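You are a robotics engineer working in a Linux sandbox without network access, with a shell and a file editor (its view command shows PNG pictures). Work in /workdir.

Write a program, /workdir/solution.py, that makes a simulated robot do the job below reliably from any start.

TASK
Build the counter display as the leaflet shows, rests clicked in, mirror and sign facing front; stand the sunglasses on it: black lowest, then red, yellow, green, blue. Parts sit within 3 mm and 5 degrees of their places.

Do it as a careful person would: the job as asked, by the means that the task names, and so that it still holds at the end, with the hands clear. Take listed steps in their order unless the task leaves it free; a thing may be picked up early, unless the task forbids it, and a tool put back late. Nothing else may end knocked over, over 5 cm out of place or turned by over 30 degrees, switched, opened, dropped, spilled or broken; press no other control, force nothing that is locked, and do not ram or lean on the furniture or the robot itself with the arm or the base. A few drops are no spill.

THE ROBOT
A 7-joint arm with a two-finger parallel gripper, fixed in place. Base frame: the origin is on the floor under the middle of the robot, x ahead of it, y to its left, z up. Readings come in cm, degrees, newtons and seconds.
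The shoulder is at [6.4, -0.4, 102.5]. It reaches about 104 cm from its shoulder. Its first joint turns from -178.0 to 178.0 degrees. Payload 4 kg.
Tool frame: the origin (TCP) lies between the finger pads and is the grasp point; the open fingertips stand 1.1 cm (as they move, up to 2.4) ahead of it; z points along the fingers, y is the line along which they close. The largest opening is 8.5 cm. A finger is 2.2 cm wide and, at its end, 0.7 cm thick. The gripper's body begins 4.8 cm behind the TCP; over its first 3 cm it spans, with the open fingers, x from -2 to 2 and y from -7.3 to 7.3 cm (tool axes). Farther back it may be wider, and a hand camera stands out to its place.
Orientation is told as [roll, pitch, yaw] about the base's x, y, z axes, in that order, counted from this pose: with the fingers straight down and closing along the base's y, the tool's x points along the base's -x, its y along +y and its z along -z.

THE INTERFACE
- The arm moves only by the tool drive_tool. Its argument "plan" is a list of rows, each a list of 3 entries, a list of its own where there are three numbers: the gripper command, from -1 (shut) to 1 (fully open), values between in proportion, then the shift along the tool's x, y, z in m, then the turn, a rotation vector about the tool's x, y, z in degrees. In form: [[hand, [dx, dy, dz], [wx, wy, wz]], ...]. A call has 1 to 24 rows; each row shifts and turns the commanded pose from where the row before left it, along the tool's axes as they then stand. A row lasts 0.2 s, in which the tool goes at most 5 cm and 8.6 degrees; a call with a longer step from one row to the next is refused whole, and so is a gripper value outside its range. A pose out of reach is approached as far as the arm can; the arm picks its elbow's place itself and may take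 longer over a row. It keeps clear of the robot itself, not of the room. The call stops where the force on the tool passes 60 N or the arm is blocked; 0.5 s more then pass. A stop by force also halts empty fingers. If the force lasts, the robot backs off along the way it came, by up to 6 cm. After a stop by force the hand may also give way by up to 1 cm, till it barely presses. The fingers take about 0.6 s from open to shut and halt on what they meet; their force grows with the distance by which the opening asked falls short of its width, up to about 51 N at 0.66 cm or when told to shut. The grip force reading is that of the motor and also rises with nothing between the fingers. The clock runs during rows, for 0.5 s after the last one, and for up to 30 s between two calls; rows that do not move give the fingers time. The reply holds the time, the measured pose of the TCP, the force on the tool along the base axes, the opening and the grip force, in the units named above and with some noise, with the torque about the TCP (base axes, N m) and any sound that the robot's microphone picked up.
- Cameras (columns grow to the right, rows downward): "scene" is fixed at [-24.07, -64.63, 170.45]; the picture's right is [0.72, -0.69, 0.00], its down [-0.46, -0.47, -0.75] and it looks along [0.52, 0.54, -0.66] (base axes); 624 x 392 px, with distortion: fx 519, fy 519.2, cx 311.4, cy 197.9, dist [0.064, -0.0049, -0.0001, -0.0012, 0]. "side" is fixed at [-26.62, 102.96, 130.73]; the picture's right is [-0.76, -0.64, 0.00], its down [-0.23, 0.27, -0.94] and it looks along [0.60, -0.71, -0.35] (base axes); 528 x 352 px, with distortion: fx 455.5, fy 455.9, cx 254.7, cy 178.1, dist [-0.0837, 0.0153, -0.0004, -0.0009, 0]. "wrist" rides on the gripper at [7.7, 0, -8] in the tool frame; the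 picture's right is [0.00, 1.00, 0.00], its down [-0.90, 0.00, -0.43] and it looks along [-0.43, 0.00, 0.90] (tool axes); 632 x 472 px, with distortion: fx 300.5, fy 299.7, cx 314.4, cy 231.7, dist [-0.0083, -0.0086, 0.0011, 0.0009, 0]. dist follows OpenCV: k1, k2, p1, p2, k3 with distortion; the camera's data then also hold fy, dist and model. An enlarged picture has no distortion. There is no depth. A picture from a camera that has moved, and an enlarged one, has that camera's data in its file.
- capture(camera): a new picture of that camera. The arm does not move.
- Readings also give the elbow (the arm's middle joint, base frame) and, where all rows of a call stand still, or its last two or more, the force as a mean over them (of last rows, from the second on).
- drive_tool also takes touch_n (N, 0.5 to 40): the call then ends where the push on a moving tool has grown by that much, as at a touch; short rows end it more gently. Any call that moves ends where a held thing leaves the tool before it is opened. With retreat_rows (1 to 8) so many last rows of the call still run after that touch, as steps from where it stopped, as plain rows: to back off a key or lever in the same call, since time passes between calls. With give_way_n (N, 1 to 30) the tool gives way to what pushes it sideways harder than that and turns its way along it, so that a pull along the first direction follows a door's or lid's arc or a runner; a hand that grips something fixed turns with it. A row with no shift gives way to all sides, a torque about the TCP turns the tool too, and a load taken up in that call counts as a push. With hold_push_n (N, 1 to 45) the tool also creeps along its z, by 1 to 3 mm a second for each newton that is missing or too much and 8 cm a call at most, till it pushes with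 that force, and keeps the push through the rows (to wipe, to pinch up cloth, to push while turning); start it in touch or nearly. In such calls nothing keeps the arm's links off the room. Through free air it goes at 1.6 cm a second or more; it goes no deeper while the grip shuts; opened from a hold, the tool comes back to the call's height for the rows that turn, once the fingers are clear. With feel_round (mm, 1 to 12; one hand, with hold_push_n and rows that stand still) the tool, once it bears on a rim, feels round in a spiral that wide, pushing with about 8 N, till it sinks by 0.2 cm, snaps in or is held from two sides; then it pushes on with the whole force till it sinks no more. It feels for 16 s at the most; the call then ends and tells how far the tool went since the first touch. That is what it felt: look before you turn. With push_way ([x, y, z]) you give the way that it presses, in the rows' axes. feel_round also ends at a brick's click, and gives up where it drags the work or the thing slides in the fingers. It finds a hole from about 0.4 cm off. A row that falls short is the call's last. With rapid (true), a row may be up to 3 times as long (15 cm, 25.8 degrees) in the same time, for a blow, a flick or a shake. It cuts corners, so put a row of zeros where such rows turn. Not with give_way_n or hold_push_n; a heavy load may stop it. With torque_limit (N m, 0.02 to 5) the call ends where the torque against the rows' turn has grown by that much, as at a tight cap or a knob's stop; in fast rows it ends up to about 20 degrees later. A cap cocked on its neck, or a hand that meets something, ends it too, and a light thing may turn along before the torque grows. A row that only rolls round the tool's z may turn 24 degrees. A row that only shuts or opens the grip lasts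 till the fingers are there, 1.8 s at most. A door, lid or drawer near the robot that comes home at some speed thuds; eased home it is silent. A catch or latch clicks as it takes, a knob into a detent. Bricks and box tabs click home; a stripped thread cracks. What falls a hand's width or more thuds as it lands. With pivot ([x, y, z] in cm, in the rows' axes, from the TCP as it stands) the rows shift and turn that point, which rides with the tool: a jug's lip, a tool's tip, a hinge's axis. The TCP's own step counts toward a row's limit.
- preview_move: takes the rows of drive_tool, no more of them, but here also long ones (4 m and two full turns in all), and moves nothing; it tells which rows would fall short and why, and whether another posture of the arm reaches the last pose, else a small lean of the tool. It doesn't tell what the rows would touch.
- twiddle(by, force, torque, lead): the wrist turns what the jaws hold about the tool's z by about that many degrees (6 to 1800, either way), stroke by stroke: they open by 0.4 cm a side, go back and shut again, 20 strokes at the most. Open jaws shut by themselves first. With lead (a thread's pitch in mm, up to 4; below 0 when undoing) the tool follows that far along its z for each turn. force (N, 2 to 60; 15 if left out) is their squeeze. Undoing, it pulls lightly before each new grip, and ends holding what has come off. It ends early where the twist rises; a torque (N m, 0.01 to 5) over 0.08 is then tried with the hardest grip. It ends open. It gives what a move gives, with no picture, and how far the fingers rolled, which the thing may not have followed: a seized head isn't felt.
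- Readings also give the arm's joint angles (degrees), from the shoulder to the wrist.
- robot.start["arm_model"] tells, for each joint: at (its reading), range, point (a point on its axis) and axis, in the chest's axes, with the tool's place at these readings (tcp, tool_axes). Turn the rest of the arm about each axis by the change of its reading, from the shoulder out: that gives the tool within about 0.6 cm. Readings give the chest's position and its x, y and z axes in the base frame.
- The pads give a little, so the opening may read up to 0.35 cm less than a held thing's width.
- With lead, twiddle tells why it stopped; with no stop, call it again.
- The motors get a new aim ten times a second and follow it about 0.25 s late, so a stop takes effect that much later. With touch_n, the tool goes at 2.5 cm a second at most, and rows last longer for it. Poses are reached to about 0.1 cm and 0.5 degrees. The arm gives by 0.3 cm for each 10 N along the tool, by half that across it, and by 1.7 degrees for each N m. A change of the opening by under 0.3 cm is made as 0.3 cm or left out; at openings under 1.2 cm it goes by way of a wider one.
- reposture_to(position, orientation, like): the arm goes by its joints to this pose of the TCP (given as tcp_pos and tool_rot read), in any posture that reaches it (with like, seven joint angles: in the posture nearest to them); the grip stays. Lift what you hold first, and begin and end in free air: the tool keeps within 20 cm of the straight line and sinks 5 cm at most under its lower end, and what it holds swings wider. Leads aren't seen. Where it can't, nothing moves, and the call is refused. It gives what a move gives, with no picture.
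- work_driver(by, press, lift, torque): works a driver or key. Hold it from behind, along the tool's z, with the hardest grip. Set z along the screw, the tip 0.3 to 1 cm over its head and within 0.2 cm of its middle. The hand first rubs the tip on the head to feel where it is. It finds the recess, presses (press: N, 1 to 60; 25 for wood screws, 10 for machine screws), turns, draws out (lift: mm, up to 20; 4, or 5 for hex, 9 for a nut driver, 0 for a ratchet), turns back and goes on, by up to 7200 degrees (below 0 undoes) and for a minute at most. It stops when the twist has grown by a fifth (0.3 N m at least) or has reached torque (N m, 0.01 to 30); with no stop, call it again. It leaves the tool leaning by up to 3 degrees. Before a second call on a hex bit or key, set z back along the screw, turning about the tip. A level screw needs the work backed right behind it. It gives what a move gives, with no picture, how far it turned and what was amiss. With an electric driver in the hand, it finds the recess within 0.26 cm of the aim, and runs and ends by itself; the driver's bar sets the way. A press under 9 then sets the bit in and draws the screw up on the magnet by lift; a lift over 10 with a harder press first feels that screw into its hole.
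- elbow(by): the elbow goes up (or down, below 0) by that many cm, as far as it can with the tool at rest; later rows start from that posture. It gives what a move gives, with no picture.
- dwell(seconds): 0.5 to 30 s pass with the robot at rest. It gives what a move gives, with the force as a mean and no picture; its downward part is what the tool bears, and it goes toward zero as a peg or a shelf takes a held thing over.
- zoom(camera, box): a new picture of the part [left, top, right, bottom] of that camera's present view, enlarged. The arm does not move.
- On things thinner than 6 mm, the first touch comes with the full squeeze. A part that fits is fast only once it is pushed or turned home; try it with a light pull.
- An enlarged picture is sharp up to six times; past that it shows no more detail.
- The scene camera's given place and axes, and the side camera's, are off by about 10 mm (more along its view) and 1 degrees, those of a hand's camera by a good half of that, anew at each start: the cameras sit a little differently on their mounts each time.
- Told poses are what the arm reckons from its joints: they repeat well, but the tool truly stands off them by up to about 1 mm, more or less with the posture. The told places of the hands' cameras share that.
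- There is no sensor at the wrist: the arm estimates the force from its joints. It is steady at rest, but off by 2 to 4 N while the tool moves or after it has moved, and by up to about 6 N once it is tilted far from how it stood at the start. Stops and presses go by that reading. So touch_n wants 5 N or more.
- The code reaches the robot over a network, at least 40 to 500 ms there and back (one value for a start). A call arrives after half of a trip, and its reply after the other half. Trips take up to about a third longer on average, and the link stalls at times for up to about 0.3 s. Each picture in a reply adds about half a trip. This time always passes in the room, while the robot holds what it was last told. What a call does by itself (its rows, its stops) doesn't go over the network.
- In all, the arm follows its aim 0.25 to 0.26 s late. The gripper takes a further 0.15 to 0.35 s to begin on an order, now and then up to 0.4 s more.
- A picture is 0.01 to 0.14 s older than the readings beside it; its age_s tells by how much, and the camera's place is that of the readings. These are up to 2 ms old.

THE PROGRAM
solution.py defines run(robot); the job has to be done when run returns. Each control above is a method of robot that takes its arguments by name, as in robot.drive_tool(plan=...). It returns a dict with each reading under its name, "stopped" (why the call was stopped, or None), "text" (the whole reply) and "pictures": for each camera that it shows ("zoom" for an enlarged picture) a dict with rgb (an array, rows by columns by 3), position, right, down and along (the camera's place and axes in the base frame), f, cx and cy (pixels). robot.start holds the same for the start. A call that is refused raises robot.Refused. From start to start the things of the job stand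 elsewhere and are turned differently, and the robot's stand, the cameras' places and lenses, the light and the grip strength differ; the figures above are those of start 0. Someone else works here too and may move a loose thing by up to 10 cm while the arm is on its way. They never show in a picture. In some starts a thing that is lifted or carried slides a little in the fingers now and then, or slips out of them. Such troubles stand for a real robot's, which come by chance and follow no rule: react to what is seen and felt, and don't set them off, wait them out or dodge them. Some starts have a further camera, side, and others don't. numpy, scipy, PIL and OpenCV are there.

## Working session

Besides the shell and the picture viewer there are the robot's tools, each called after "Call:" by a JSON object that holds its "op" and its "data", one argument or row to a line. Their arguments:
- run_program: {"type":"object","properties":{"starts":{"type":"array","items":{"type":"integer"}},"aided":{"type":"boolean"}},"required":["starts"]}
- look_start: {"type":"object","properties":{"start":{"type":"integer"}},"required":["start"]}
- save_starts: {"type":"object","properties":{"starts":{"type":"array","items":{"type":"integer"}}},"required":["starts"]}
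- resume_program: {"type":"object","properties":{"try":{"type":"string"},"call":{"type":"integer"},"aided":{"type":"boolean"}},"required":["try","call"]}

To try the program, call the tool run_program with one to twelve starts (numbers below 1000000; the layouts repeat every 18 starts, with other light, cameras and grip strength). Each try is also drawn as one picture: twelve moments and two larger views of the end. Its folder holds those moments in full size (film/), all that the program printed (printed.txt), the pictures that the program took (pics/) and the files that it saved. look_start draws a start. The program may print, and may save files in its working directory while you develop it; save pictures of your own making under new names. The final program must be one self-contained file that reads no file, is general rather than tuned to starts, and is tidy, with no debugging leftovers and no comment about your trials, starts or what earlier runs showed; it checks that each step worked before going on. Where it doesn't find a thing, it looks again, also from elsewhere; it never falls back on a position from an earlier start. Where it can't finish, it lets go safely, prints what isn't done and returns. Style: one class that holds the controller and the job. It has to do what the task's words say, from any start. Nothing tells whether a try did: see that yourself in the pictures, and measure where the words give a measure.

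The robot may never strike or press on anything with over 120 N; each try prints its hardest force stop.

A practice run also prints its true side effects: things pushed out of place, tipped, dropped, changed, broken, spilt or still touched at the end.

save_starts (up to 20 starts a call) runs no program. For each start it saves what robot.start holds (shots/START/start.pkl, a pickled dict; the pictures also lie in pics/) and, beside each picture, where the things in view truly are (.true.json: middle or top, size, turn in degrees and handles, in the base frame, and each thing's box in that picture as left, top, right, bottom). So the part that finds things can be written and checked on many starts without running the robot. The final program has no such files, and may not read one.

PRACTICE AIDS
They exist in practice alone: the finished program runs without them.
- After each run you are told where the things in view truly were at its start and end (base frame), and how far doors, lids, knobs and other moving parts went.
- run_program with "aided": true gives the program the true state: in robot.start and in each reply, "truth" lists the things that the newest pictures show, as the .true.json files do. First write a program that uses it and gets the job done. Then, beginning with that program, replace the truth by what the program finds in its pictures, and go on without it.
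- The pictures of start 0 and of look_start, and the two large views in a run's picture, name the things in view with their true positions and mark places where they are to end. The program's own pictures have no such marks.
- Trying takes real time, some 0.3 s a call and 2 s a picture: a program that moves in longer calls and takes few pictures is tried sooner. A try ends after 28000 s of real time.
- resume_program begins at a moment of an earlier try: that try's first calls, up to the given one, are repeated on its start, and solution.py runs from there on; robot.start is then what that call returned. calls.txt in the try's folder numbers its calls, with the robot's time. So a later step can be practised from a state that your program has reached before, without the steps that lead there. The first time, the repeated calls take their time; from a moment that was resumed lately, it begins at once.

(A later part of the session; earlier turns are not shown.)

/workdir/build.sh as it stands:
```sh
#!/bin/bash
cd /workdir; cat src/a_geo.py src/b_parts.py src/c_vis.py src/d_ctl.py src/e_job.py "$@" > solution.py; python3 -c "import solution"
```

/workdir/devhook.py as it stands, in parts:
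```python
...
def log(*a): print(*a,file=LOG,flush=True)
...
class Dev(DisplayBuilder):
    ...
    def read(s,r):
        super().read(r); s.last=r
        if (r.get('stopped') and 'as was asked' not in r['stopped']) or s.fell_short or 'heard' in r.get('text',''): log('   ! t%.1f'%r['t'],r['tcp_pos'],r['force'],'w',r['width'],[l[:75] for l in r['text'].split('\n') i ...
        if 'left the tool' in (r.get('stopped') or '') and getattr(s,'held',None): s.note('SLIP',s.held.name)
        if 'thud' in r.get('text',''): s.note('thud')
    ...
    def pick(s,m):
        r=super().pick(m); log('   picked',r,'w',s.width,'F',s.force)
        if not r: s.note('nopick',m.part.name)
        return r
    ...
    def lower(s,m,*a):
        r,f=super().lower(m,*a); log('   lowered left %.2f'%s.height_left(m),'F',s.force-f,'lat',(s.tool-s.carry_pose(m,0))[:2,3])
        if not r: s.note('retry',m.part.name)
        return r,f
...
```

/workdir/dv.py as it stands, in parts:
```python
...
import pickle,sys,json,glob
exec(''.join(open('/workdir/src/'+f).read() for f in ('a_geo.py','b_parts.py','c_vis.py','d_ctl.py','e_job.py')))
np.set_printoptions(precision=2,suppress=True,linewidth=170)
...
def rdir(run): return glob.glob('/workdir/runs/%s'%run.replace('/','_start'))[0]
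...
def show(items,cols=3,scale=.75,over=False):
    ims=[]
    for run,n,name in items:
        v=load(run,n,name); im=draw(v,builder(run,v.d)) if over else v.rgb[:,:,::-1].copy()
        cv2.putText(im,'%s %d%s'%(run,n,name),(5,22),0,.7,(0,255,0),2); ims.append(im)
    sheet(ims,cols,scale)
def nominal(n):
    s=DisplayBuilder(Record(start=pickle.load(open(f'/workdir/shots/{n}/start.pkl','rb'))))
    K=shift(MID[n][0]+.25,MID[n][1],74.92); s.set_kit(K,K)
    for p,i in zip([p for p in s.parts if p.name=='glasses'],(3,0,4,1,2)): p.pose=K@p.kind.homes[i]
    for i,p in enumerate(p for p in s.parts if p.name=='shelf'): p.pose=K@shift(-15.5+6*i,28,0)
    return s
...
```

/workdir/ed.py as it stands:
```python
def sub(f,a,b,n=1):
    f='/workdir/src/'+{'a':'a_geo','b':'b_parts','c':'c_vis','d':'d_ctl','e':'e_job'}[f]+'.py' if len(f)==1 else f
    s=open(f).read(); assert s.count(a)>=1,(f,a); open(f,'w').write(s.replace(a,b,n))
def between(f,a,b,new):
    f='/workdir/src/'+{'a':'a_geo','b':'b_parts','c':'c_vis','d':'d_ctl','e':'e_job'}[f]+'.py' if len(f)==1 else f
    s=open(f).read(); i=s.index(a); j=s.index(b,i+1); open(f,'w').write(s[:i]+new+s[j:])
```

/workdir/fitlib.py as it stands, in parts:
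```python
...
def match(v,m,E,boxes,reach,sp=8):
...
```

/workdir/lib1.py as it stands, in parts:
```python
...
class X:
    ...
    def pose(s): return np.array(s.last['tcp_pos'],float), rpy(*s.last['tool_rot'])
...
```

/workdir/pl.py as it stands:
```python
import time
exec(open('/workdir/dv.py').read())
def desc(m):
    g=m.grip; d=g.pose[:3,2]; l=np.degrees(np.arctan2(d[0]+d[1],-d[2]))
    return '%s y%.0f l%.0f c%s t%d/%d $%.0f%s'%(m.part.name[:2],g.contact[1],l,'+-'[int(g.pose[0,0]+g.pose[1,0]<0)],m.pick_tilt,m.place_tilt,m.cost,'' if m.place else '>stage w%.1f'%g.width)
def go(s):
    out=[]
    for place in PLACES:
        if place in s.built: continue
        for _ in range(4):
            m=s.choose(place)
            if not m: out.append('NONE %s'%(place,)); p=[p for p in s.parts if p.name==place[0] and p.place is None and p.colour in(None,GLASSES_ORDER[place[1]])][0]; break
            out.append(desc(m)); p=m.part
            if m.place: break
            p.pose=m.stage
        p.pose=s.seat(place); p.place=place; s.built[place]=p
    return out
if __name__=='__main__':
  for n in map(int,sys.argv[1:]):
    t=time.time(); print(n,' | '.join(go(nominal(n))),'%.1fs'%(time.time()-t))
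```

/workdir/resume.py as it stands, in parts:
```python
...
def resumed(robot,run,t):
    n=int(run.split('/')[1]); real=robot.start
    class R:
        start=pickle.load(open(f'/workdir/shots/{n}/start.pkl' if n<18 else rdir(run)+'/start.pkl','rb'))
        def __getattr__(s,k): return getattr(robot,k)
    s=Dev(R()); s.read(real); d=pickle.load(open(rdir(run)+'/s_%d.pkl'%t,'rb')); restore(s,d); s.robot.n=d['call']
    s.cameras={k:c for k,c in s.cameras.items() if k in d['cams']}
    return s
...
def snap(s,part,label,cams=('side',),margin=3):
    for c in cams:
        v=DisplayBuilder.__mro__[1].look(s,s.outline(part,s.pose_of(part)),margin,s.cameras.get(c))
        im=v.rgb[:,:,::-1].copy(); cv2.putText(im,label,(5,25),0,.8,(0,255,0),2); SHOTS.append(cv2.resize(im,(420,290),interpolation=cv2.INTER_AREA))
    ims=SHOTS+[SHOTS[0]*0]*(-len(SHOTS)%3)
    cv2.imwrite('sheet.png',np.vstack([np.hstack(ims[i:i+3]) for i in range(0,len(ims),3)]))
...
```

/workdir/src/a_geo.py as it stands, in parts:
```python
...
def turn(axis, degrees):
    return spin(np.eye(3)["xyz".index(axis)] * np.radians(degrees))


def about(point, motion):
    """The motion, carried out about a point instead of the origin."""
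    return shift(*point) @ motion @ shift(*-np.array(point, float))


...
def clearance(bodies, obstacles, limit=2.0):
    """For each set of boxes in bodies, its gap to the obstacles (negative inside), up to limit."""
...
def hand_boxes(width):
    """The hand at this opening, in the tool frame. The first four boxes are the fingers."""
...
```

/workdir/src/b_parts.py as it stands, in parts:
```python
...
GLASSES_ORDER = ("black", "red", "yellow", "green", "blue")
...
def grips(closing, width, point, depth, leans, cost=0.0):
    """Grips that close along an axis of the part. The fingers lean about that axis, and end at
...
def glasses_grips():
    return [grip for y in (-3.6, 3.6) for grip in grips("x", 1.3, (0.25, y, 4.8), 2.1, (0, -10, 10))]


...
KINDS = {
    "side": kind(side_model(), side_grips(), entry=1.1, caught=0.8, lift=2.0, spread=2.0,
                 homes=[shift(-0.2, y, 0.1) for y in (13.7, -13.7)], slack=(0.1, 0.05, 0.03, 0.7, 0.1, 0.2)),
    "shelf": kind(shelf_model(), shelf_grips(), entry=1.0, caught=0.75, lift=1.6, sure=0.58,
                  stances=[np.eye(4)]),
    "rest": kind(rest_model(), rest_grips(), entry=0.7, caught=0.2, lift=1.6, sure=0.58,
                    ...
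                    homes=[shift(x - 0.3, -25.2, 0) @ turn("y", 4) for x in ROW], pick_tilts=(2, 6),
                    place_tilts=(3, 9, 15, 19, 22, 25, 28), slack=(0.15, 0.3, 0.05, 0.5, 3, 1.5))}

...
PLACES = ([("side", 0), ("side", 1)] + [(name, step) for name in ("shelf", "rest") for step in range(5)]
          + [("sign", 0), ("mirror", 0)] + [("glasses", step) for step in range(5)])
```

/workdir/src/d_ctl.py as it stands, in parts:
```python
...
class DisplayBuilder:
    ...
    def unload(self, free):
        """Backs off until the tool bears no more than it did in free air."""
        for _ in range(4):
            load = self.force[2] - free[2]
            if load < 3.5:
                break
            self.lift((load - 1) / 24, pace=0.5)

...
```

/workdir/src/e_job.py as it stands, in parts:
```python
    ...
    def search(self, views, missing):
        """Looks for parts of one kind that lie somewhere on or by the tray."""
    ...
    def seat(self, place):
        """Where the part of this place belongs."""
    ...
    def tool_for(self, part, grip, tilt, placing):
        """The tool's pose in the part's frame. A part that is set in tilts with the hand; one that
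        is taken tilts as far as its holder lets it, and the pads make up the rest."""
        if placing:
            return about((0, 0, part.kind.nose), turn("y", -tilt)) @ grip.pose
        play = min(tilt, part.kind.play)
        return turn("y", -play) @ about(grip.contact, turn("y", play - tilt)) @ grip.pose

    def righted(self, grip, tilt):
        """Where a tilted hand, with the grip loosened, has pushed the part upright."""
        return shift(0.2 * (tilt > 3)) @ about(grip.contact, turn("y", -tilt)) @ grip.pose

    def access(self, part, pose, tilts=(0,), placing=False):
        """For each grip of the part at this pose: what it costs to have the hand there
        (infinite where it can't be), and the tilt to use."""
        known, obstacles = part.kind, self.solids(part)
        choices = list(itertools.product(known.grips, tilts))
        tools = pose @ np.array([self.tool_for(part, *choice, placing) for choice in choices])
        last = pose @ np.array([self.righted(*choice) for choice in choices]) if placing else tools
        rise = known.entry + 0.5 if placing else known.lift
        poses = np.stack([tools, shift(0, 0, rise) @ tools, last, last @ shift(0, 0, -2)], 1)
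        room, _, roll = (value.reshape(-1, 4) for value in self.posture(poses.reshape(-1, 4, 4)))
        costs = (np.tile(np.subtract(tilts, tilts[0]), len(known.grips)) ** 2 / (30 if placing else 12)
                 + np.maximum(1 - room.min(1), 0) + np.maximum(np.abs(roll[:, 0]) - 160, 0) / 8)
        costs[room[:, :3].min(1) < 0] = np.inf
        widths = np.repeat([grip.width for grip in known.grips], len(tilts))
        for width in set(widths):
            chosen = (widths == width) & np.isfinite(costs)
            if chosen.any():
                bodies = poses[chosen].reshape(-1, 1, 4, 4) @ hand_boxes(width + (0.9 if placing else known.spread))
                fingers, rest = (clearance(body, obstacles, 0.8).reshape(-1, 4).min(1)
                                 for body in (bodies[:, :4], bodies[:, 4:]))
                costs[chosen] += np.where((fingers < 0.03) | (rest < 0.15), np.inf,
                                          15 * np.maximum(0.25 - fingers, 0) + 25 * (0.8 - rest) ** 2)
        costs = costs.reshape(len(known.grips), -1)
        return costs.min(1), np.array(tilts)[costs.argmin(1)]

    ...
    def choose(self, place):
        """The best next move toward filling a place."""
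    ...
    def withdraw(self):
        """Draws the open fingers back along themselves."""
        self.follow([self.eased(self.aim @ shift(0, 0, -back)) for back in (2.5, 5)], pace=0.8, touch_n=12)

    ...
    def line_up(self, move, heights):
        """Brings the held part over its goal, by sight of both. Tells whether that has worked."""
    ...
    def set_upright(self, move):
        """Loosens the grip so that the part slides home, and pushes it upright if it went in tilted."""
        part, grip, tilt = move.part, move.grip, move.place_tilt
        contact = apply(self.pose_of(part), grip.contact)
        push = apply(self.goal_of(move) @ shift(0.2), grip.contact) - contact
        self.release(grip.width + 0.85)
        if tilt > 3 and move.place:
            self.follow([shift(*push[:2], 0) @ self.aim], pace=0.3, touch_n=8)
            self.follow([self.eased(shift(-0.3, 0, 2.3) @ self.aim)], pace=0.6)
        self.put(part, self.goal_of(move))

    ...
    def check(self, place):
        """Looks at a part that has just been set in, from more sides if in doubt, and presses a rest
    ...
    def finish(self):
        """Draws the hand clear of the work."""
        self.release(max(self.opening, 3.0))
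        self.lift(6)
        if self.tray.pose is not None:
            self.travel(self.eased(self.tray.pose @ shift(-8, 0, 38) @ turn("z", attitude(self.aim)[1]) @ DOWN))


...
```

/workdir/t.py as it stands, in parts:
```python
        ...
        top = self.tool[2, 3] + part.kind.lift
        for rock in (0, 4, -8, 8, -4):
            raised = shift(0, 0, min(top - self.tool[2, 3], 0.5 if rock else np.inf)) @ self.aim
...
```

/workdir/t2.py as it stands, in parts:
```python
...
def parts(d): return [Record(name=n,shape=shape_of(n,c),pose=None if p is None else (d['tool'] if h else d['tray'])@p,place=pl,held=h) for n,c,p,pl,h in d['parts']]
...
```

Call:
{"op": "resume_program", "data": {
  "try": "019_start13",
  "call": 332,
  "aided": true
}}

```text
start 13: the program ran to its end; ended at 574 s after 19 calls; force stops 0; side effects: none; picture: runs/026_start13/film.png
truly, at the start (base frame, cm): stepped side middle [65.1, 21.2, 84.3], turned -90.0 degrees; stepped side middle [65.1, -6.2, 84.3], turned -90.0 degrees; display shelf middle [49.8, 35.5, 75.6], turned -90.0 degrees; black display sunglasses middle [68.1, -17.7, 77.3], turned -90.0 degrees; display shelf middle [55.8, 35.5, 75.6], turned -90.0 degrees; red display sunglasses middle [50.1, -17.7, 77.3], turned -90.0 degrees; display shelf middle [60.9, 32.3, 75.6], turned -87.0 degrees; yellow display sunglasses middle [74.1, -17.7, 77.3], turned -90.0 degrees; display shelf middle [67.8, 35.5, 75.6], turned -90.0 degrees; green display sunglasses middle [56.1, -17.7, 77.3], turned -90.0 degrees; display shelf middle [73.8, 35.5, 75.6], turned -90.0 degrees; blue display sunglasses middle [62.1, -17.7, 77.3], turned -90.0 degrees; display mirror middle [79.8, -21.0, 80.5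], turned -90.0 degrees; name sign middle [79.8, 35.5, 76.7], turned -90.0 degrees; nose rest middle [50.3, -30.5, 77.6], turned -90.0 degrees; nose rest middle [56.3, -30.5, 77.6], turned -90.0 degrees
truly, at the end (base frame, cm): stepped side middle [66.1, 15.9, 84.7], turned -90.0 degrees; stepped side middle [66.2, -0.5, 84.7], turned -90.0 degrees; display shelf middle [60.3, 7.6, 81.6], turned -90.0 degrees; black display sunglasses middle [68.1, -17.7, 77.3], turned -90.0 degrees; display shelf middle [69.9, 7.7, 87.2], turned -90.0 degrees; red display sunglasses middle [50.1, -17.8, 77.3], turned -90.0 degrees; display shelf middle [65.2, 7.6, 84.4], turned -90.0 degrees; yellow display sunglasses middle [74.1, -17.7, 77.3], turned -90.0 degrees; display shelf middle [55.6, 7.6, 78.8], turned -90.0 degrees; green display sunglasses middle [56.1, -17.8, 77.3], turned -90.0 degrees; display shelf middle [74.7, 7.8, 90.0], turned -90.0 degrees; blue display sunglasses middle [62.1, -17.7, 77.3], turned -90.0 degrees; display mirror middle [79.8, -21.0, 80.5], turned -90.0 degrees; name sign middle [52.0, 7.6, 77.1], turned -90.0 degrees; nose rest middle [55.5, 7.6, 80.8], turned -90.0 degrees; nose rest middle [60.2, 7.6, 83.6], turned -90.0 degrees
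True [79.32 32.93 82.5 ]
True
notes [] real 70
```

```bash
cd /workdir && head -12 runs/026_start13/moves.txt | cut -c1-170; grep -v "far s" runs/026_start13/log.txt | cut -c1-170
```

```text
327 drive_ 5 touch_n t544.5 [79.13, 32.95, 79.27] [-11.2, -11.9, 92.1] F [4.7, 4.7, -7.8] w 0.36 
328 drive_ 6 touch_n t546.5 [78.77, 33.18, 79.94] [-12.4, -8.1, 91.9] F [0.4, 6.9, -7.1] w 0.36 
329 drive_ 10 touch_n t549.3 [78.76, 32.86, 79.91] [-12.4, -14.9, 93.4] F [0.5, 2.3, -6.1] w 0.32 
330 drive_ 10 touch_n t552.2 [79.32, 32.93, 82.5] [-14.5, -8.8, 92.1] F [-0.7, -0.2, -0.6] w 0.29 
331 drive_ 19 t556.8 [52.17, 5.26, 83.26] [0.0, -11.9, 90.0] F [-0.3, 1.4, -0.5] w 0.29 
335 drive_ 4 t560.4 [51.96, 4.74, 81.34] [0.2, -18.3, 90.5] F [-0.3, 0.1, 0.0] w 0.29 
339 drive_ 2 t563.8 [52.04, 4.8, 81.3] [0.5, -17.9, 89.8] F [-0.5, 0.9, -0.5] w 0.29 
340 drive_ 2 t565.0 [51.91, 4.75, 81.37] [0.2, -18.3, 90.5] F [-0.9, 1.1, 0.6] w 0.29 
341 drive_ 2 t566.1 [51.99, 4.79, 81.24] [0.5, -17.9, 89.8] F [-0.3, -0.3, 0.0] w 0.29 
342 drive_ 7 touch_n t568.3 [52.04, 4.84, 79.72] [0.1, -18.2, 90.4] F [-2.5, -2.2, 5.5] w 0.29 
343 drive_ 2 t569.6 [51.97, 4.78, 79.74] [0.0, -18.3, 90.4] F [0.5, 1.7, -0.5] w 0.29 
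344 drive_ 2 t571.2 [51.97, 4.78, 79.73] [0.0, -18.3, 90.4] F [-0.8, -0.1, -0.5] w 1.2 
MOVE t543 c326 sign 0 from [14.53 28.00 0.10 | 0.0 -0.0 -0.1] grip 0.3 [ 0.   -2.34  2.67] dir [ 0.    0.21 -0.98] cam [-0. -1. -0.] tilts 12 0 cost 18.0 
   v1 t557 c332 q [-10  37 -13 101  -6  43 -86] w 0.29
   disp True 0.64 877 [-0.04 -0.12 -0.04 | 0.0 0.0 0.3]
   held True 0.45/0.29 0.81/0.75 218 [0.09 -0.21 -0.12 | -5.9 -0.3 0.1] slid [0.09 -0.21 -0.12 | -5.9 -0.3 0.1] TRUE[-0.15 -0.14 -0.08] y-90 t6
   v2 t560 c336 q [-18  41 -17 101 -11  41 -77] w 0.29
   disp True 0.63 634 [0.02 -0.01 0.01 | 0.0 0.0 -0.0]
   held True 0.83/0.78 0.83/0.79 222 [0.06 0.00 -0.02 | -0.1 -0.1 -0.0] slid [0.06 0.02 -0.03 | 0.0 -0.1 -0.0] TRUE[-0.16 -0.14 -0.05] y-89 t0
   lowered left 0.01 F [-2.2 -1.9  5.5] lat [0.07 0.06]
```

```bash
cd /workdir && python3 - <<'E'
from ed import *
sub('e','for rock in (0, 4, -8, 8, -4):','for rock in (0, 4, -8, 8, -8, 8, -8):')
E
grep -n "MOVE.*glasses" runs/019_start0/log.txt | cut -c1-190; sed -n '/MOVE t731/,+22p' runs/019_start0/log.txt | grep -v "far s" | cut -c1-170; ls runs/019_start0/v09*.pkl
```

```text
382:MOVE t653 c485 glasses 0 from [2.71 -25.17 -0.04 | 0.0 4.1 -0.4] grip 1.3 [ 0.25 -3.6   3.75] dir [ 0.  0. -1.] cam [-0. -1.  0.] tilts 2 3 cost 0.0 
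402:MOVE t679 c505 glasses 1 from [-15.22 -25.17 0.02 | 0.0 2.9 -0.1] grip 1.3 [ 0.25 -3.6   3.75] dir [ 0.  0. -1.] cam [-0. -1.  0.] tilts 2 3 cost 0.0 
422:MOVE t708 c529 glasses 2 from [8.72 -25.20 -0.01 | 0.1 3.6 -0.0] grip 1.3 [ 0.25 -3.6   3.75] dir [ 0.  0. -1.] cam [-0. -1.  0.] tilts 2 3 cost 0.0 
442:MOVE t737 c553 glasses 3 from [-9.33 -25.20 -0.01 | 0.0 4.3 -0.2] grip 1.3 [ 0.25 -3.6   3.75] dir [ 0.  0. -1.] cam [-0. -1.  0.] tilts 2 3 cost 0.0 
462:MOVE t764 c574 glasses 4 from [-3.28 -25.19 -0.04 | 0.0 3.6 -0.2] grip 1.3 [0.25 3.6  3.75] dir [ 0.  0. -1.] cam [0. 1. 0.] tilts 2 22 cost 12.2 
511:NO MOVE ('glasses', 4)
525:NO MOVE ('glasses', 4)
539:NO MOVE ('glasses', 4)
runs/019_start0/v090.pkl
runs/019_start0/v091.pkl
runs/019_start0/v091scene.pkl
runs/019_start0/v091side.pkl
runs/019_start0/v092.pkl
runs/019_start0/v092scene.pkl
runs/019_start0/v092side.pkl
runs/019_start0/v093.pkl
runs/019_start0/v093scene.pkl
runs/019_start0/v093side.pkl
runs/019_start0/v094.pkl
runs/019_start0/v095.pkl
runs/019_start0/v095scene.pkl
runs/019_start0/v095side.pkl
runs/019_start0/v096.pkl
runs/019_start0/v096scene.pkl
runs/019_start0/v096side.pkl
runs/019_start0/v097.pkl
runs/019_start0/v097scene.pkl
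runs/019_start0/v097side.pkl
runs/019_start0/v098.pkl
runs/019_start0/v099.pkl
```

```bash
cd /workdir && sed -n '442,466p' runs/019_start0/log.txt | grep -v "far s" | cut -c1-170; cat > t.py <<'E'
exec(open('/workdir/dv.py').read())
show([('019/0',90,''),('019/0',92,''),('019/0',93,'side'),('019/0',94,'')],2,1.1)
E
python3 t.py
```

```text
MOVE t737 c553 glasses 3 from [-9.33 -25.20 -0.01 | 0.0 4.3 -0.2] grip 1.3 [ 0.25 -3.6   3.75] dir [ 0.  0. -1.] cam [-0. -1.  0.] tilts 2 3 cost 0.0 
   v90 t741 c555 q [-13  31  24 107 -14  47 -46] w 2.87
   seen glasses True 0.62/0.22 442 [0.09 0.09 0.03 | 0.0 1.3 -0.3] TRUE[-0.35 -0.13 -0.06] y-90 t6
   picked True w 1.28 F [ 1.3  0.1 -1.2]
   v91 t751 c560 q [ 19  26  21  88 -11  64 -85] w 1.28
   disp True 0.61 1995 [-0.04 0.02 0.01 | 0.0 0.0 0.0] TRUE[-0.04 -0.1  -0.17] y-90 t0
   held True 0.54/0.35 0.55/0.35 597 [0.19 0.00 -0.01 | -0.2 -0.7 -1.0] slid [0.19 0.02 -0.02 | -0.2 -0.7 -1.1] TRUE[-0.37 -0.09 -0.07] y-90 t2
   v92 t754 c564 q [ 19  28  21  90 -11  62 -84] w 1.28
   disp True 0.57 1573 [0.04 -0.01 0.01 | 0.0 0.0 -0.0] TRUE[-0.06 -0.09 -0.18] y-90 t0
   held True 0.54/0.37 0.54/0.37 656 [0.08 0.05 0.05 | 0.4 -0.5 0.1] slid [0.07 0.03 0.08 | 0.3 -0.4 0.0] TRUE[-0.34 -0.18 -0.09] y-89 t2
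   lowered left 0.01 F [-1.1  0.3  4.7] lat [-0.04 -0.04]
   v93 t764 c572 q [ 19  26  22  87 -10  66 -85] w 2.15
   disp True 0.62 1892 [0.00 -0.01 -0.01 | 0.0 0.0 0.1] TRUE[-0.05 -0.1  -0.17] y-90 t0
   seated True 0.56/0.41 818 [0.06 -0.06 0.02 | 0.2 1.9 0.1] TRUE[-0.33 -0.12 -0.12] y-89 t4
MOVE t764 c574 glasses 4 from [-3.28 -25.19 -0.04 | 0.0 3.6 -0.2] grip 1.3 [0.25 3.6  3.75] dir [ 0.  0. -1.] cam [0. 1. 0.] tilts 2 22 cost 12.2 
   v94 t773 c577 q [-27  33 -13 102  10  48  99] w 2.87
   seen glasses True 0.56/0.12 461 [0.11 -0.06 0.02 | -0.0 0.6 -0.2] TRUE[-0.36 -0.01 -0.02] y-90 t6
   picked True w 1.36 F [ 2.2 -0.1 -1.4]
   v95 t785 c584 q [  2  20 -18  97  18  44  61] w 1.36
```

View /workdir/v/a.png

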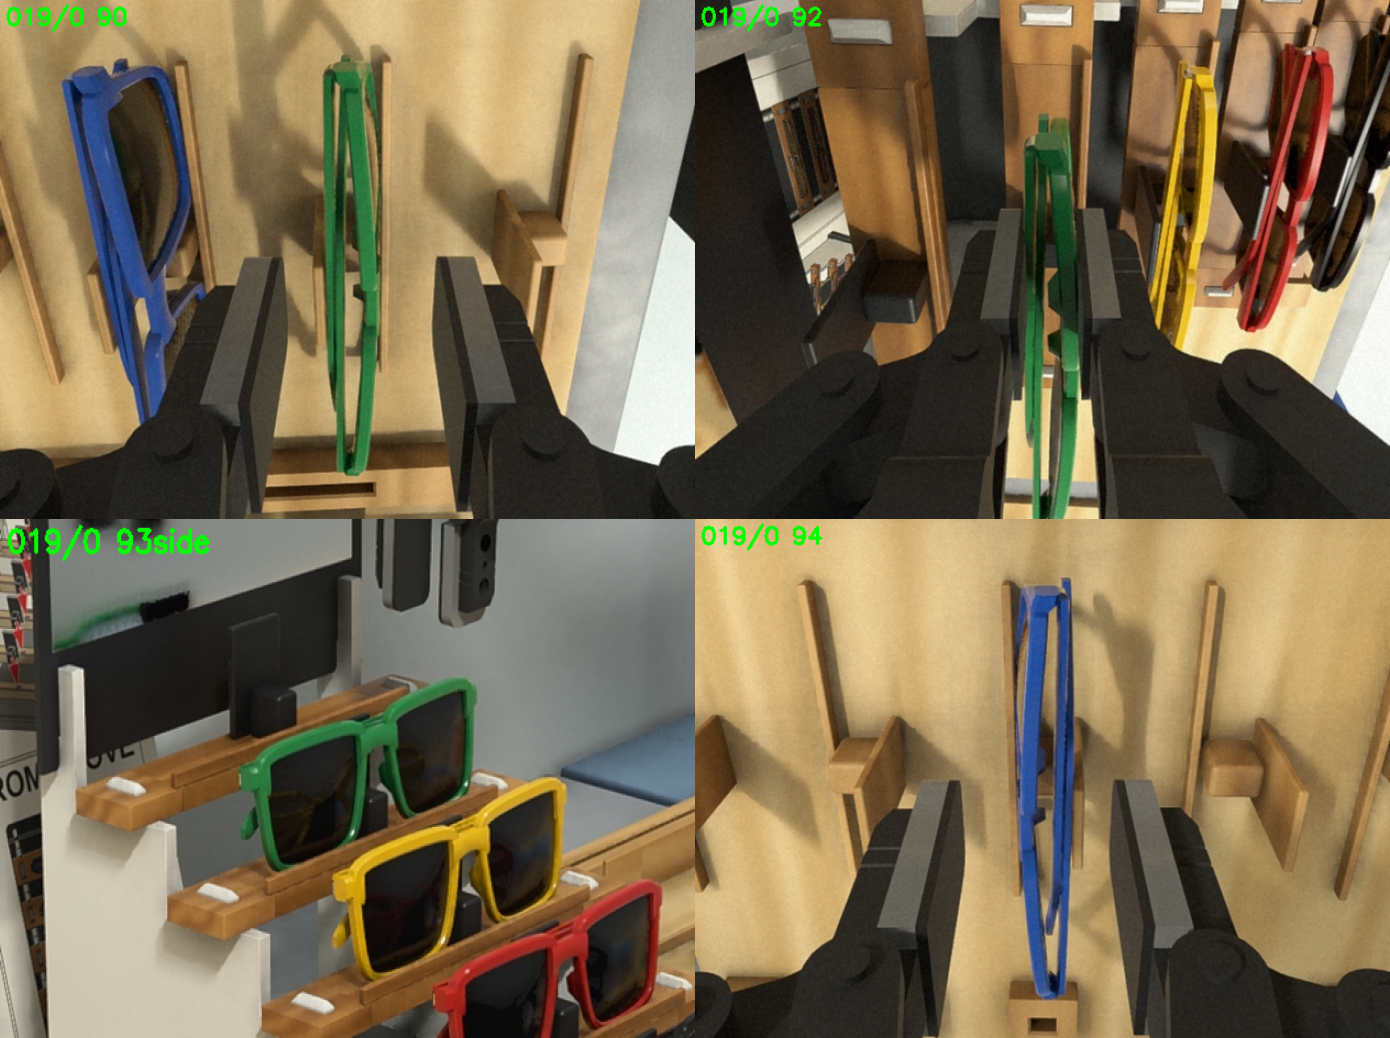

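```bash
cd /workdir && python3 - <<'E'
import re,glob
for f in sorted(glob.glob('runs/01[789]_*/log.txt')):
    out=[];name=None;first=False;n=0
    for l in open(f):
        m=re.match(r"MOVE t[\d.]+ (?:c\d+ )?\(?'?(\w+)",l)
        if m: name=m.group(1);first=True;n+=1;grip=re.search(r'grip (\S+)',l).group(1)
        if l.startswith('   held'):
            v=re.search(r'\[([-\d. ]+)\|([-\d. ]+)\]',l); a=list(map(float,v.group(1).split())); b=list(map(float,v.group(2).split()))
            if abs(a[2])>.2 or abs(a[1])>.3 or max(map(abs,b))>2.5: out.append('%s%s %s%s'%(name,'' if first else '*',a,b))
            first=False
        if 'left the tool' in l or 'held thing' in l: out.append('SLIP '+name+' '+grip)
    print(f[5:-8],n,out[:7])
E
```

```text
017_start0 15 ['rest [0.01, 0.05, 0.07][0.1, -3.3, 0.1]', 'mirror [0.09, -0.33, -0.01][-0.4, -0.1, 0.0]']
017_start12 18 []
017_start3 7 ['SLIP shelf 3']
018_start0 23 ['rest [0.09, 0.03, 0.23][0.0, -0.5, 0.1]', 'mirror* [-0.04, -0.39, -0.08][-2.0, 0.1, 0.2]', 'mirror* [-0.02, -0.45, -0.11][-2.3, 0.0, 0.0]']
018_start1 13 ['shelf* [-0.03, -0.07, 0.08][-6.3, 0.0, -0.0]', 'shelf* [0.0, -0.02, 0.03][-4.2, -0.1, 0.2]', 'shelf* [0.03, 0.01, -0.05][-4.1, 0.2, -0.3]']
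018_start13 16 []
018_start2 9 []
018_start4 25 ['mirror* [-0.03, 0.54, 0.17][3.0, 0.0, -0.1]', 'mirror* [0.01, -0.34, -0.09][-1.7, -0.0, 0.1]']
018_start8 6 []
019_start0 20 []
019_start1 9 []
019_start13 16 ['rest [0.04, 0.02, 0.2][-0.0, -4.0, -0.1]', 'sign [0.13, -0.05, 0.21][0.6, -0.5, 0.1]', 'mirror [0.12, -0.8, -0.49][-3.2, -0.2, 0.1]']
019_start2 0 []
019_start3 19 ['shelf [0.07, -0.02, -0.39][-0.2, -0.3, -0.1]', 'SLIP shelf 3', 'SLIP shelf 3']
019_start8 8 ['SLIP shelf 0.26']
```

```bash
cd /workdir && python3 - <<'E'
from ed import *
sub('b_parts.py'[0],'''    return [grip for y in (-3.6, 3.6) for grip in grips("x", 1.3, (0.25, y, 4.8), 2.1, (0, -10, 10))]
''','''    """Across the frame and the folded temples or, where there is little room, on the rim alone."""
    choices = [grip for y in (-3.6, 3.6) for grip in grips("x", 1.3, (0.25, y, 4.8), 2.1, (0, -10, 10))]
    for y in (-3.0, 3.0):
        for grip in grips("x", 0.4, (-0.23, y, 4.8), 0.55, [0], 8):
            grip.pose = about(grip.contact, turn("z", -1.4 * y)) @ grip.pose
            choices.append(grip)
    return choices
''')
sub('b','place_tilts=(3, 9, 15, 19, 22, 25, 28)','place_tilts=(3, 5, 7)')
sub('e','if tilt > 3 and move.place:','if tilt > 3 and move.place == ("mirror", 0):')
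E
cat > t.py <<'E'
exec(open('/workdir/pl.py').read().split("if __name__")[0])
for n in (0,3,6,7,8,13):
    s=nominal(n)
    for place in PLACES[:-1]:
        p=[p for p in s.parts if p.name==place[0] and p.place is None and p.colour in (None,GLASSES_ORDER[place[1]])][0]; p.pose=s.seat(place); p.place=place; s.built[place]=p
    m=s.choose(PLACES[-1]); p=s.parts[-1]
    print(n,m and desc(m),[ (t,s.access(p,s.seat(PLACES[-1]),(t,),True)[0][-4:].round(1)) for t in (3,5,7,9)])
g=KINDS['glasses'].grips[-1]
for t in (3,5,7,9):
  for w in (.4,.9,1.3):
    T=s.seat(PLACES[-1])@s.tool_for(p,g,t,True); print(t,w,clearance((T@hand_boxes(w))[None],s.built['mirror',0].pose@KINDS['mirror'].shape.solids).round(2),end='; ')
E
python3 t.py
```

```text
0 None [(3, array([inf, inf, inf, inf])), (5, array([inf, inf, inf, inf])), (7, array([inf, inf, inf, inf])), (9, array([8.9, 8.9, 8.9, 8.9]))]
3 None [(3, array([inf, inf, inf, inf])), (5, array([inf, inf, inf, inf])), (7, array([inf, inf, inf, inf])), (9, array([8.9, 8.9, 8.9, 8.9]))]
6 None [(3, array([inf, inf, inf, inf])), (5, array([inf, inf, inf, inf])), (7, array([inf, inf, inf, inf])), (9, array([8.9, 8.9, 8.9, 8.9]))]
7 None [(3, array([inf, inf, inf, inf])), (5, array([inf, inf, inf, inf])), (7, array([inf, inf, inf, inf])), (9, array([8.9, 8.9, 8.9, 8.9]))]
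8 None [(3, array([inf, inf, inf, inf])), (5, array([inf, inf, inf, inf])), (7, array([inf, inf, inf, inf])), (9, array([8.9, 8.9, 8.9, 8.9]))]
13 None [(3, array([inf, inf, inf, inf])), (5, array([inf, inf, inf, inf])), (7, array([inf, inf, inf, inf])), (9, array([8.9, 8.9, 8.9, 8.9]))]
3 0.4 [0.]; 3 0.9 [-0.11]; 3 1.3 [-0.21]; 5 0.4 [0.4]; 5 0.9 [0.29]; 5 1.3 [0.19]; 7 0.4 [0.79]; 7 0.9 [0.69]; 7 1.3 [0.59]; 9 0.4 [1.19]; 9 0.9 [1.09]; 9 1.3 [1.]; 
```

```bash
cd /workdir && python3 - <<'E'
from ed import *
sub('e','''        last = pose @ np.array([self.righted(*choice) for choice in choices]) if placing else tools
''','''        pushed = placing and part.name == "mirror"
        last = pose @ np.array([self.righted(*choice) for choice in choices]) if pushed else tools
''')
E
python3 t.py | cut -c1-150 | head -3; cat > e1.py <<'E'
@guarded
def run(robot):
    s=resumed(robot,'019/0',764)
    C=('side','wrist')
    m=s.choose(('glasses',4)); ok=s.pick(m); p=m.part
    snap(s,p,'picked',('wrist',))
    if not ok: return
    s.line_up(m,(2.2,.6)); ok,free=s.lower(m); s.unload(free)
    snap(s,p,'lowered',C)
    s.set_upright(m); snap(s,p,'open',('side',))
    s.withdraw(); snap(s,p,'away',C)
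    s.built[m.place],p.place=p,m.place
    print(s.check(m.place)); s.finish()
E
./build.sh devhook.py resume.py e1.py; rm -f log.txt moves.txt
```

```text
0 gl y-3 l0 c- t2/7 $10 [(3, array([inf, inf, inf, inf])), (5, array([9.3, 9.3, 9.3, 9.3])), (7, array([1.1, 1.1, 1.1, 1.1])), (9, array([0., 0., 0., 
3 gl y-3 l0 c- t2/7 $10 [(3, array([inf, inf, inf, inf])), (5, array([9.3, 9.3, 9.3, 9.3])), (7, array([1.1, 1.1, 1.1, 1.1])), (9, array([0., 0., 0., 
6 gl y-3 l0 c- t2/7 $10 [(3, array([inf, inf, inf, inf])), (5, array([9.3, 9.3, 9.3, 9.3])), (7, array([1.1, 1.1, 1.1, 1.1])), (9, array([0., 0., 0., 
```

Call:
{"op": "resume_program", "data": {
  "try": "019_start0",
  "call": 571,
  "aided": true
}}

```text
start 0: the program ran to its end; ended at 803 s after 35 calls; force stops 0; side effects: none; picture: runs/027_start0/film.png
truly, at the start (base frame, cm): stepped side middle [50.1, 21.2, 84.3], turned -90.0 degrees; stepped side middle [50.1, -6.2, 84.3], turned -90.0 degrees; display shelf middle [34.8, 35.5, 75.6], turned -90.0 degrees; black display sunglasses middle [53.1, -17.7, 77.3], turned -90.0 degrees; display shelf middle [40.8, 35.5, 75.6], turned -90.0 degrees; red display sunglasses middle [35.1, -17.7, 77.3], turned -90.0 degrees; display shelf middle [46.8, 35.5, 75.6], turned -90.0 degrees; yellow display sunglasses middle [59.1, -17.7, 77.3], turned -90.0 degrees; display shelf middle [52.8, 35.5, 75.6], turned -90.0 degrees; green display sunglasses middle [41.1, -17.7, 77.3], turned -90.0 degrees; display shelf middle [58.8, 35.5, 75.6], turned -90.0 degrees; blue display sunglasses middle [47.1, -17.7, 77.3], turned -90.0 degrees; display mirror middle [64.8, -21.0, 80.5], turned -90.0 degrees; name sign middle [64.8, 35.5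, 76.7], turned -90.0 degrees; nose rest middle [35.3, -30.5, 77.6], turned -90.0 degrees; nose rest middle [41.3, -30.5, 77.6], turned -90.0 degrees
truly, at the end (base frame, cm): stepped side middle [51.2, 15.8, 84.7], turned -90.0 degrees; stepped side middle [51.2, -0.6, 84.7], turned -90.0 degrees; display shelf middle [50.2, 7.6, 84.4], turned -90.0 degrees; black display sunglasses middle [40.1, 7.4, 81.4], turned -90.0 degrees; display shelf middle [40.6, 7.5, 78.8], turned -90.0 degrees; red display sunglasses middle [44.9, 7.5, 84.2], turned -89.0 degrees; display shelf middle [45.4, 7.6, 81.6], turned -90.0 degrees; yellow display sunglasses middle [49.7, 7.6, 87.0], turned -89.0 degrees; display shelf middle [59.8, 7.6, 90.0], turned -90.0 degrees; green display sunglasses middle [54.5, 7.5, 89.8], turned -89.0 degrees; display shelf middle [55.0, 7.6, 87.2], turned -90.0 degrees; blue display sunglasses middle [59.3, 7.7, 92.6], turned -88.0 degrees; display mirror middle [63.2, 7.6, 95.8], turned -90.0 degrees; name sign middle [37.1, 7.5, 77.1], turned -90.0 degrees; nose rest middle [40.5, 7.5, 80.8], turned -90.0 degrees; nose rest middle [45.3, 7.6, 83.6], turned -90.0 degrees
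True
notes [] real 57
```

```bash
cd /workdir && grep -v "far s" runs/027_start0/log.txt | cut -c1-190
```

```text
MOVE t764 c574 glasses 4 from [-3.28 -25.19 -0.04 | 0.0 3.6 -0.2] grip 0.4 [-0.23  3.    4.52] dir [ 0.  0. -1.] cam [-0. -1.  0.] tilts 2 7 cost 9.8 
   v1 t767 c576 q [ -3  31  24 102 -15  52 -61] w 2.15
   seen glasses True 0.67/0.23 399 [0.18 0.06 0.03 | 0.1 -0.3 -0.0] TRUE[-0.4  -0.12 -0.04] y-90 t6
   picked True w 0.43 F [ 1.4  0.3 -1.2]
   v2 t780 c584 q [ 26  28  22  78 -10  69 -98] w 0.43
   disp True 0.65 2162 [-0.03 -0.02 0.01 | 0.0 0.0 0.0] TRUE[-0.04 -0.11 -0.16] y-90 t0
   held True 0.62/0.42 0.62/0.43 653 [0.05 -0.02 0.01 | -0.0 -0.3 -0.9] slid [0.04 -0.00 0.03 | 0.3 -0.3 -0.7] TRUE[-0.33 -0.11 -0.15] y-90 t7
   v3 t782 c588 q [ 26  28  22  80 -10  66 -97] w 0.43
   disp True 0.66 2115 [0.01 -0.02 0.00 | 0.0 0.0 -0.0] TRUE[-0.03 -0.09 -0.17] y-90 t0
   held True 0.61/0.41 0.61/0.42 712 [0.02 -0.03 0.02 | -0.2 -0.2 -0.4] slid [-0.02 0.00 0.05 | 0.2 0.1 -0.0] TRUE[-0.3 -0.1 -0.1] y-90 t6
   lowered left 0.02 F [-1.3  0.4  5.7] lat [0.01 0.11]
   v4 t796 c604 q [ 26  27  22  78 -10  70 -96] w 1.28
   disp True 0.66 2334 [-0.02 0.03 0.00 | 0.0 0.0 0.0] TRUE[-0.02 -0.13 -0.17] y-90 t0
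   seated True 0.62/0.46 831 [0.04 0.08 0.05 | 0.4 2.3 1.2] TRUE[-0.31 -0.09 -0.14] y-88 t4
```

View /workdir/runs/027_start0/sheet.png

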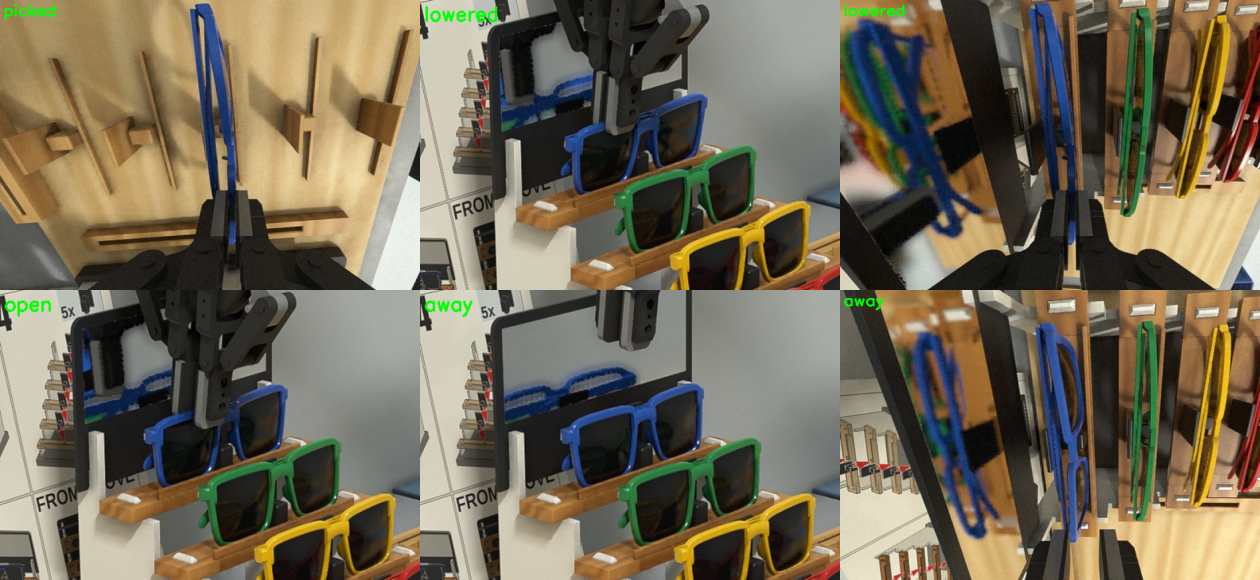

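```bash
cd /workdir; head -30 runs/019_start2/log.txt | cut -c1-170; cat > t.py <<'E'
exec(open('/workdir/dv.py').read())
import os
print(sorted(os.listdir(rdir('019/2')))[:30])
show([('019/2',i,'') for i in range(1,10)],3,.7)
E
python3 t.py
```

```text
   v1 t12 c4 q [ 17   7   1  87   6  66 -17] w 8.51
   v2 t15 c6 q [ -7   8  14  87 -10  66  23] w 8.51
   v3 t19 c8 q [ 39  23  -5  66  16  76 -45] w 8.51
   v4 t22 c10 q [ 11  21  -2  69   6  70 -14] w 8.51
   v5 t26 c12 q [ -7  31  22  67  -2  85 -64] w 8.51
   v6 t29 c14 q [  40   14   12   86   15   79 -120] w 8.51
   v7 t35 c16 q [-85  16 -32 100 -15  58  61] w 8.51
   v8 t40 c18 q [ 21  17 -54 106  43  63 -92] w 8.51
   v9 t47 c21 q [ 12  42 -20  50   1  97  62] w 8.51
   v10 t50 c23 q [-38  11 -16  90 -15  76 114] w 8.51
  stock not side False 0.30/0.20 448 [0.41 0.03 0.01 | 0.0 -0.1 -0.3] TRUE[-1.16 -0.06 -0.05] y-90 t0
  stock not side False 0.30/0.27 386 [0.27 -0.03 0.00 | -0.1 -0.1 -0.3] TRUE[-1.4  -0.06 -0.05] y-90 t0
  stock not rest False 0.09/0.04 70 [0.36 -0.06 -0.01 | -0.0 0.0 -0.3] TRUE[-1.61  0.07 -0.  ] y-90 t0
  stock not rest False 0.11/0.08 72 [0.03 -0.05 0.00 | -0.0 -0.0 -0.0] TRUE[-1.61  0.02 -0.  ] y-90 t0
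  stock not rest False 0.13/0.11 78 [-0.13 -0.12 0.00 | -0.0 0.0 0.4] 
  stock not rest False 0.14/0.13 90 [0.10 -0.06 -0.00 | -0.0 -0.0 0.3] 
  stock not rest False 0.03/0.01 105 [0.03 -0.00 0.00 | -0.0 0.0 -0.0] 
  stock not mirror False 0.08/0.07 129 [-0.01 -0.15 0.00 | 0.0 0.0 -0.6] TRUE[-1.53 -0.19 -0.05] y-90 t0
  stock not glasses False 0.06/0.02 375 [-0.18 0.02 -0.01 | -0.0 0.0 0.8] TRUE[16.22  0.07 -0.04] y-90 t4
  stock not glasses False 0.05/0.01 351 [-0.10 -0.01 -0.01 | 0.0 -0.0 -0.2] TRUE[-7.78  0.02 -0.04] y-90 t4
  stock not glasses False 0.04/0.01 393 [-0.03 -0.01 -0.00 | -0.1 -0.1 0.8] TRUE[10.22 -0.04 -0.04] y-90 t4
  stock not glasses False 0.05/0.05 384 [-0.16 -0.02 -0.02 | 0.0 -0.0 -0.1] TRUE[-13.78  -0.09  -0.04] y-90 t4
  stock not glasses False 0.06/0.02 392 [-0.17 -0.06 -0.02 | 0.0 -0.0 -0.5] TRUE[-13.78  -0.14  -0.04] y-90 t4
  stock not side False 0.30/0.20 448 [0.41 0.03 0.01 | 0.0 -0.1 -0.3] 
  stock not side False 0.30/0.27 386 [0.27 -0.03 0.00 | -0.1 -0.1 -0.3] 
  stock not side False 0.30/0.20 448 [0.41 0.03 0.01 | 0.0 -0.1 -0.3] 
  stock not side False 0.30/0.27 386 [0.27 -0.03 0.00 | -0.1 -0.1 -0.3] 
  stock not rest False 0.09/0.04 70 [0.36 -0.06 -0.01 | -0.0 0.0 -0.3] 
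  stock not rest False 0.11/0.08 72 [0.03 -0.05 0.00 | -0.0 -0.0 -0.0] 
  stock not rest False 0.13/0.11 78 [-0.13 -0.12 0.00 | -0.0 0.0 0.4] 
['calls.txt', 'film', 'film.png', 'log.txt', 'moves.txt', 'pics', 'printed.txt', 's_102.pkl', 's_137.pkl', 's_68.pkl', 'solution.py', 'v001.pkl', 'v002.pkl', 'v003.pkl', 'v004.pkl', 'v005.pkl', 'v006.pkl', 'v007.pkl', 'v008.pkl', 'v009.pkl', 'v010.pkl', 'v010scene.pkl', 'v010side.pkl', 'v011.pkl', 'v012.pkl', 'v013.pkl', 'v014.pkl', 'v015.pkl', 'v016.pkl', 'v017.pkl']
```

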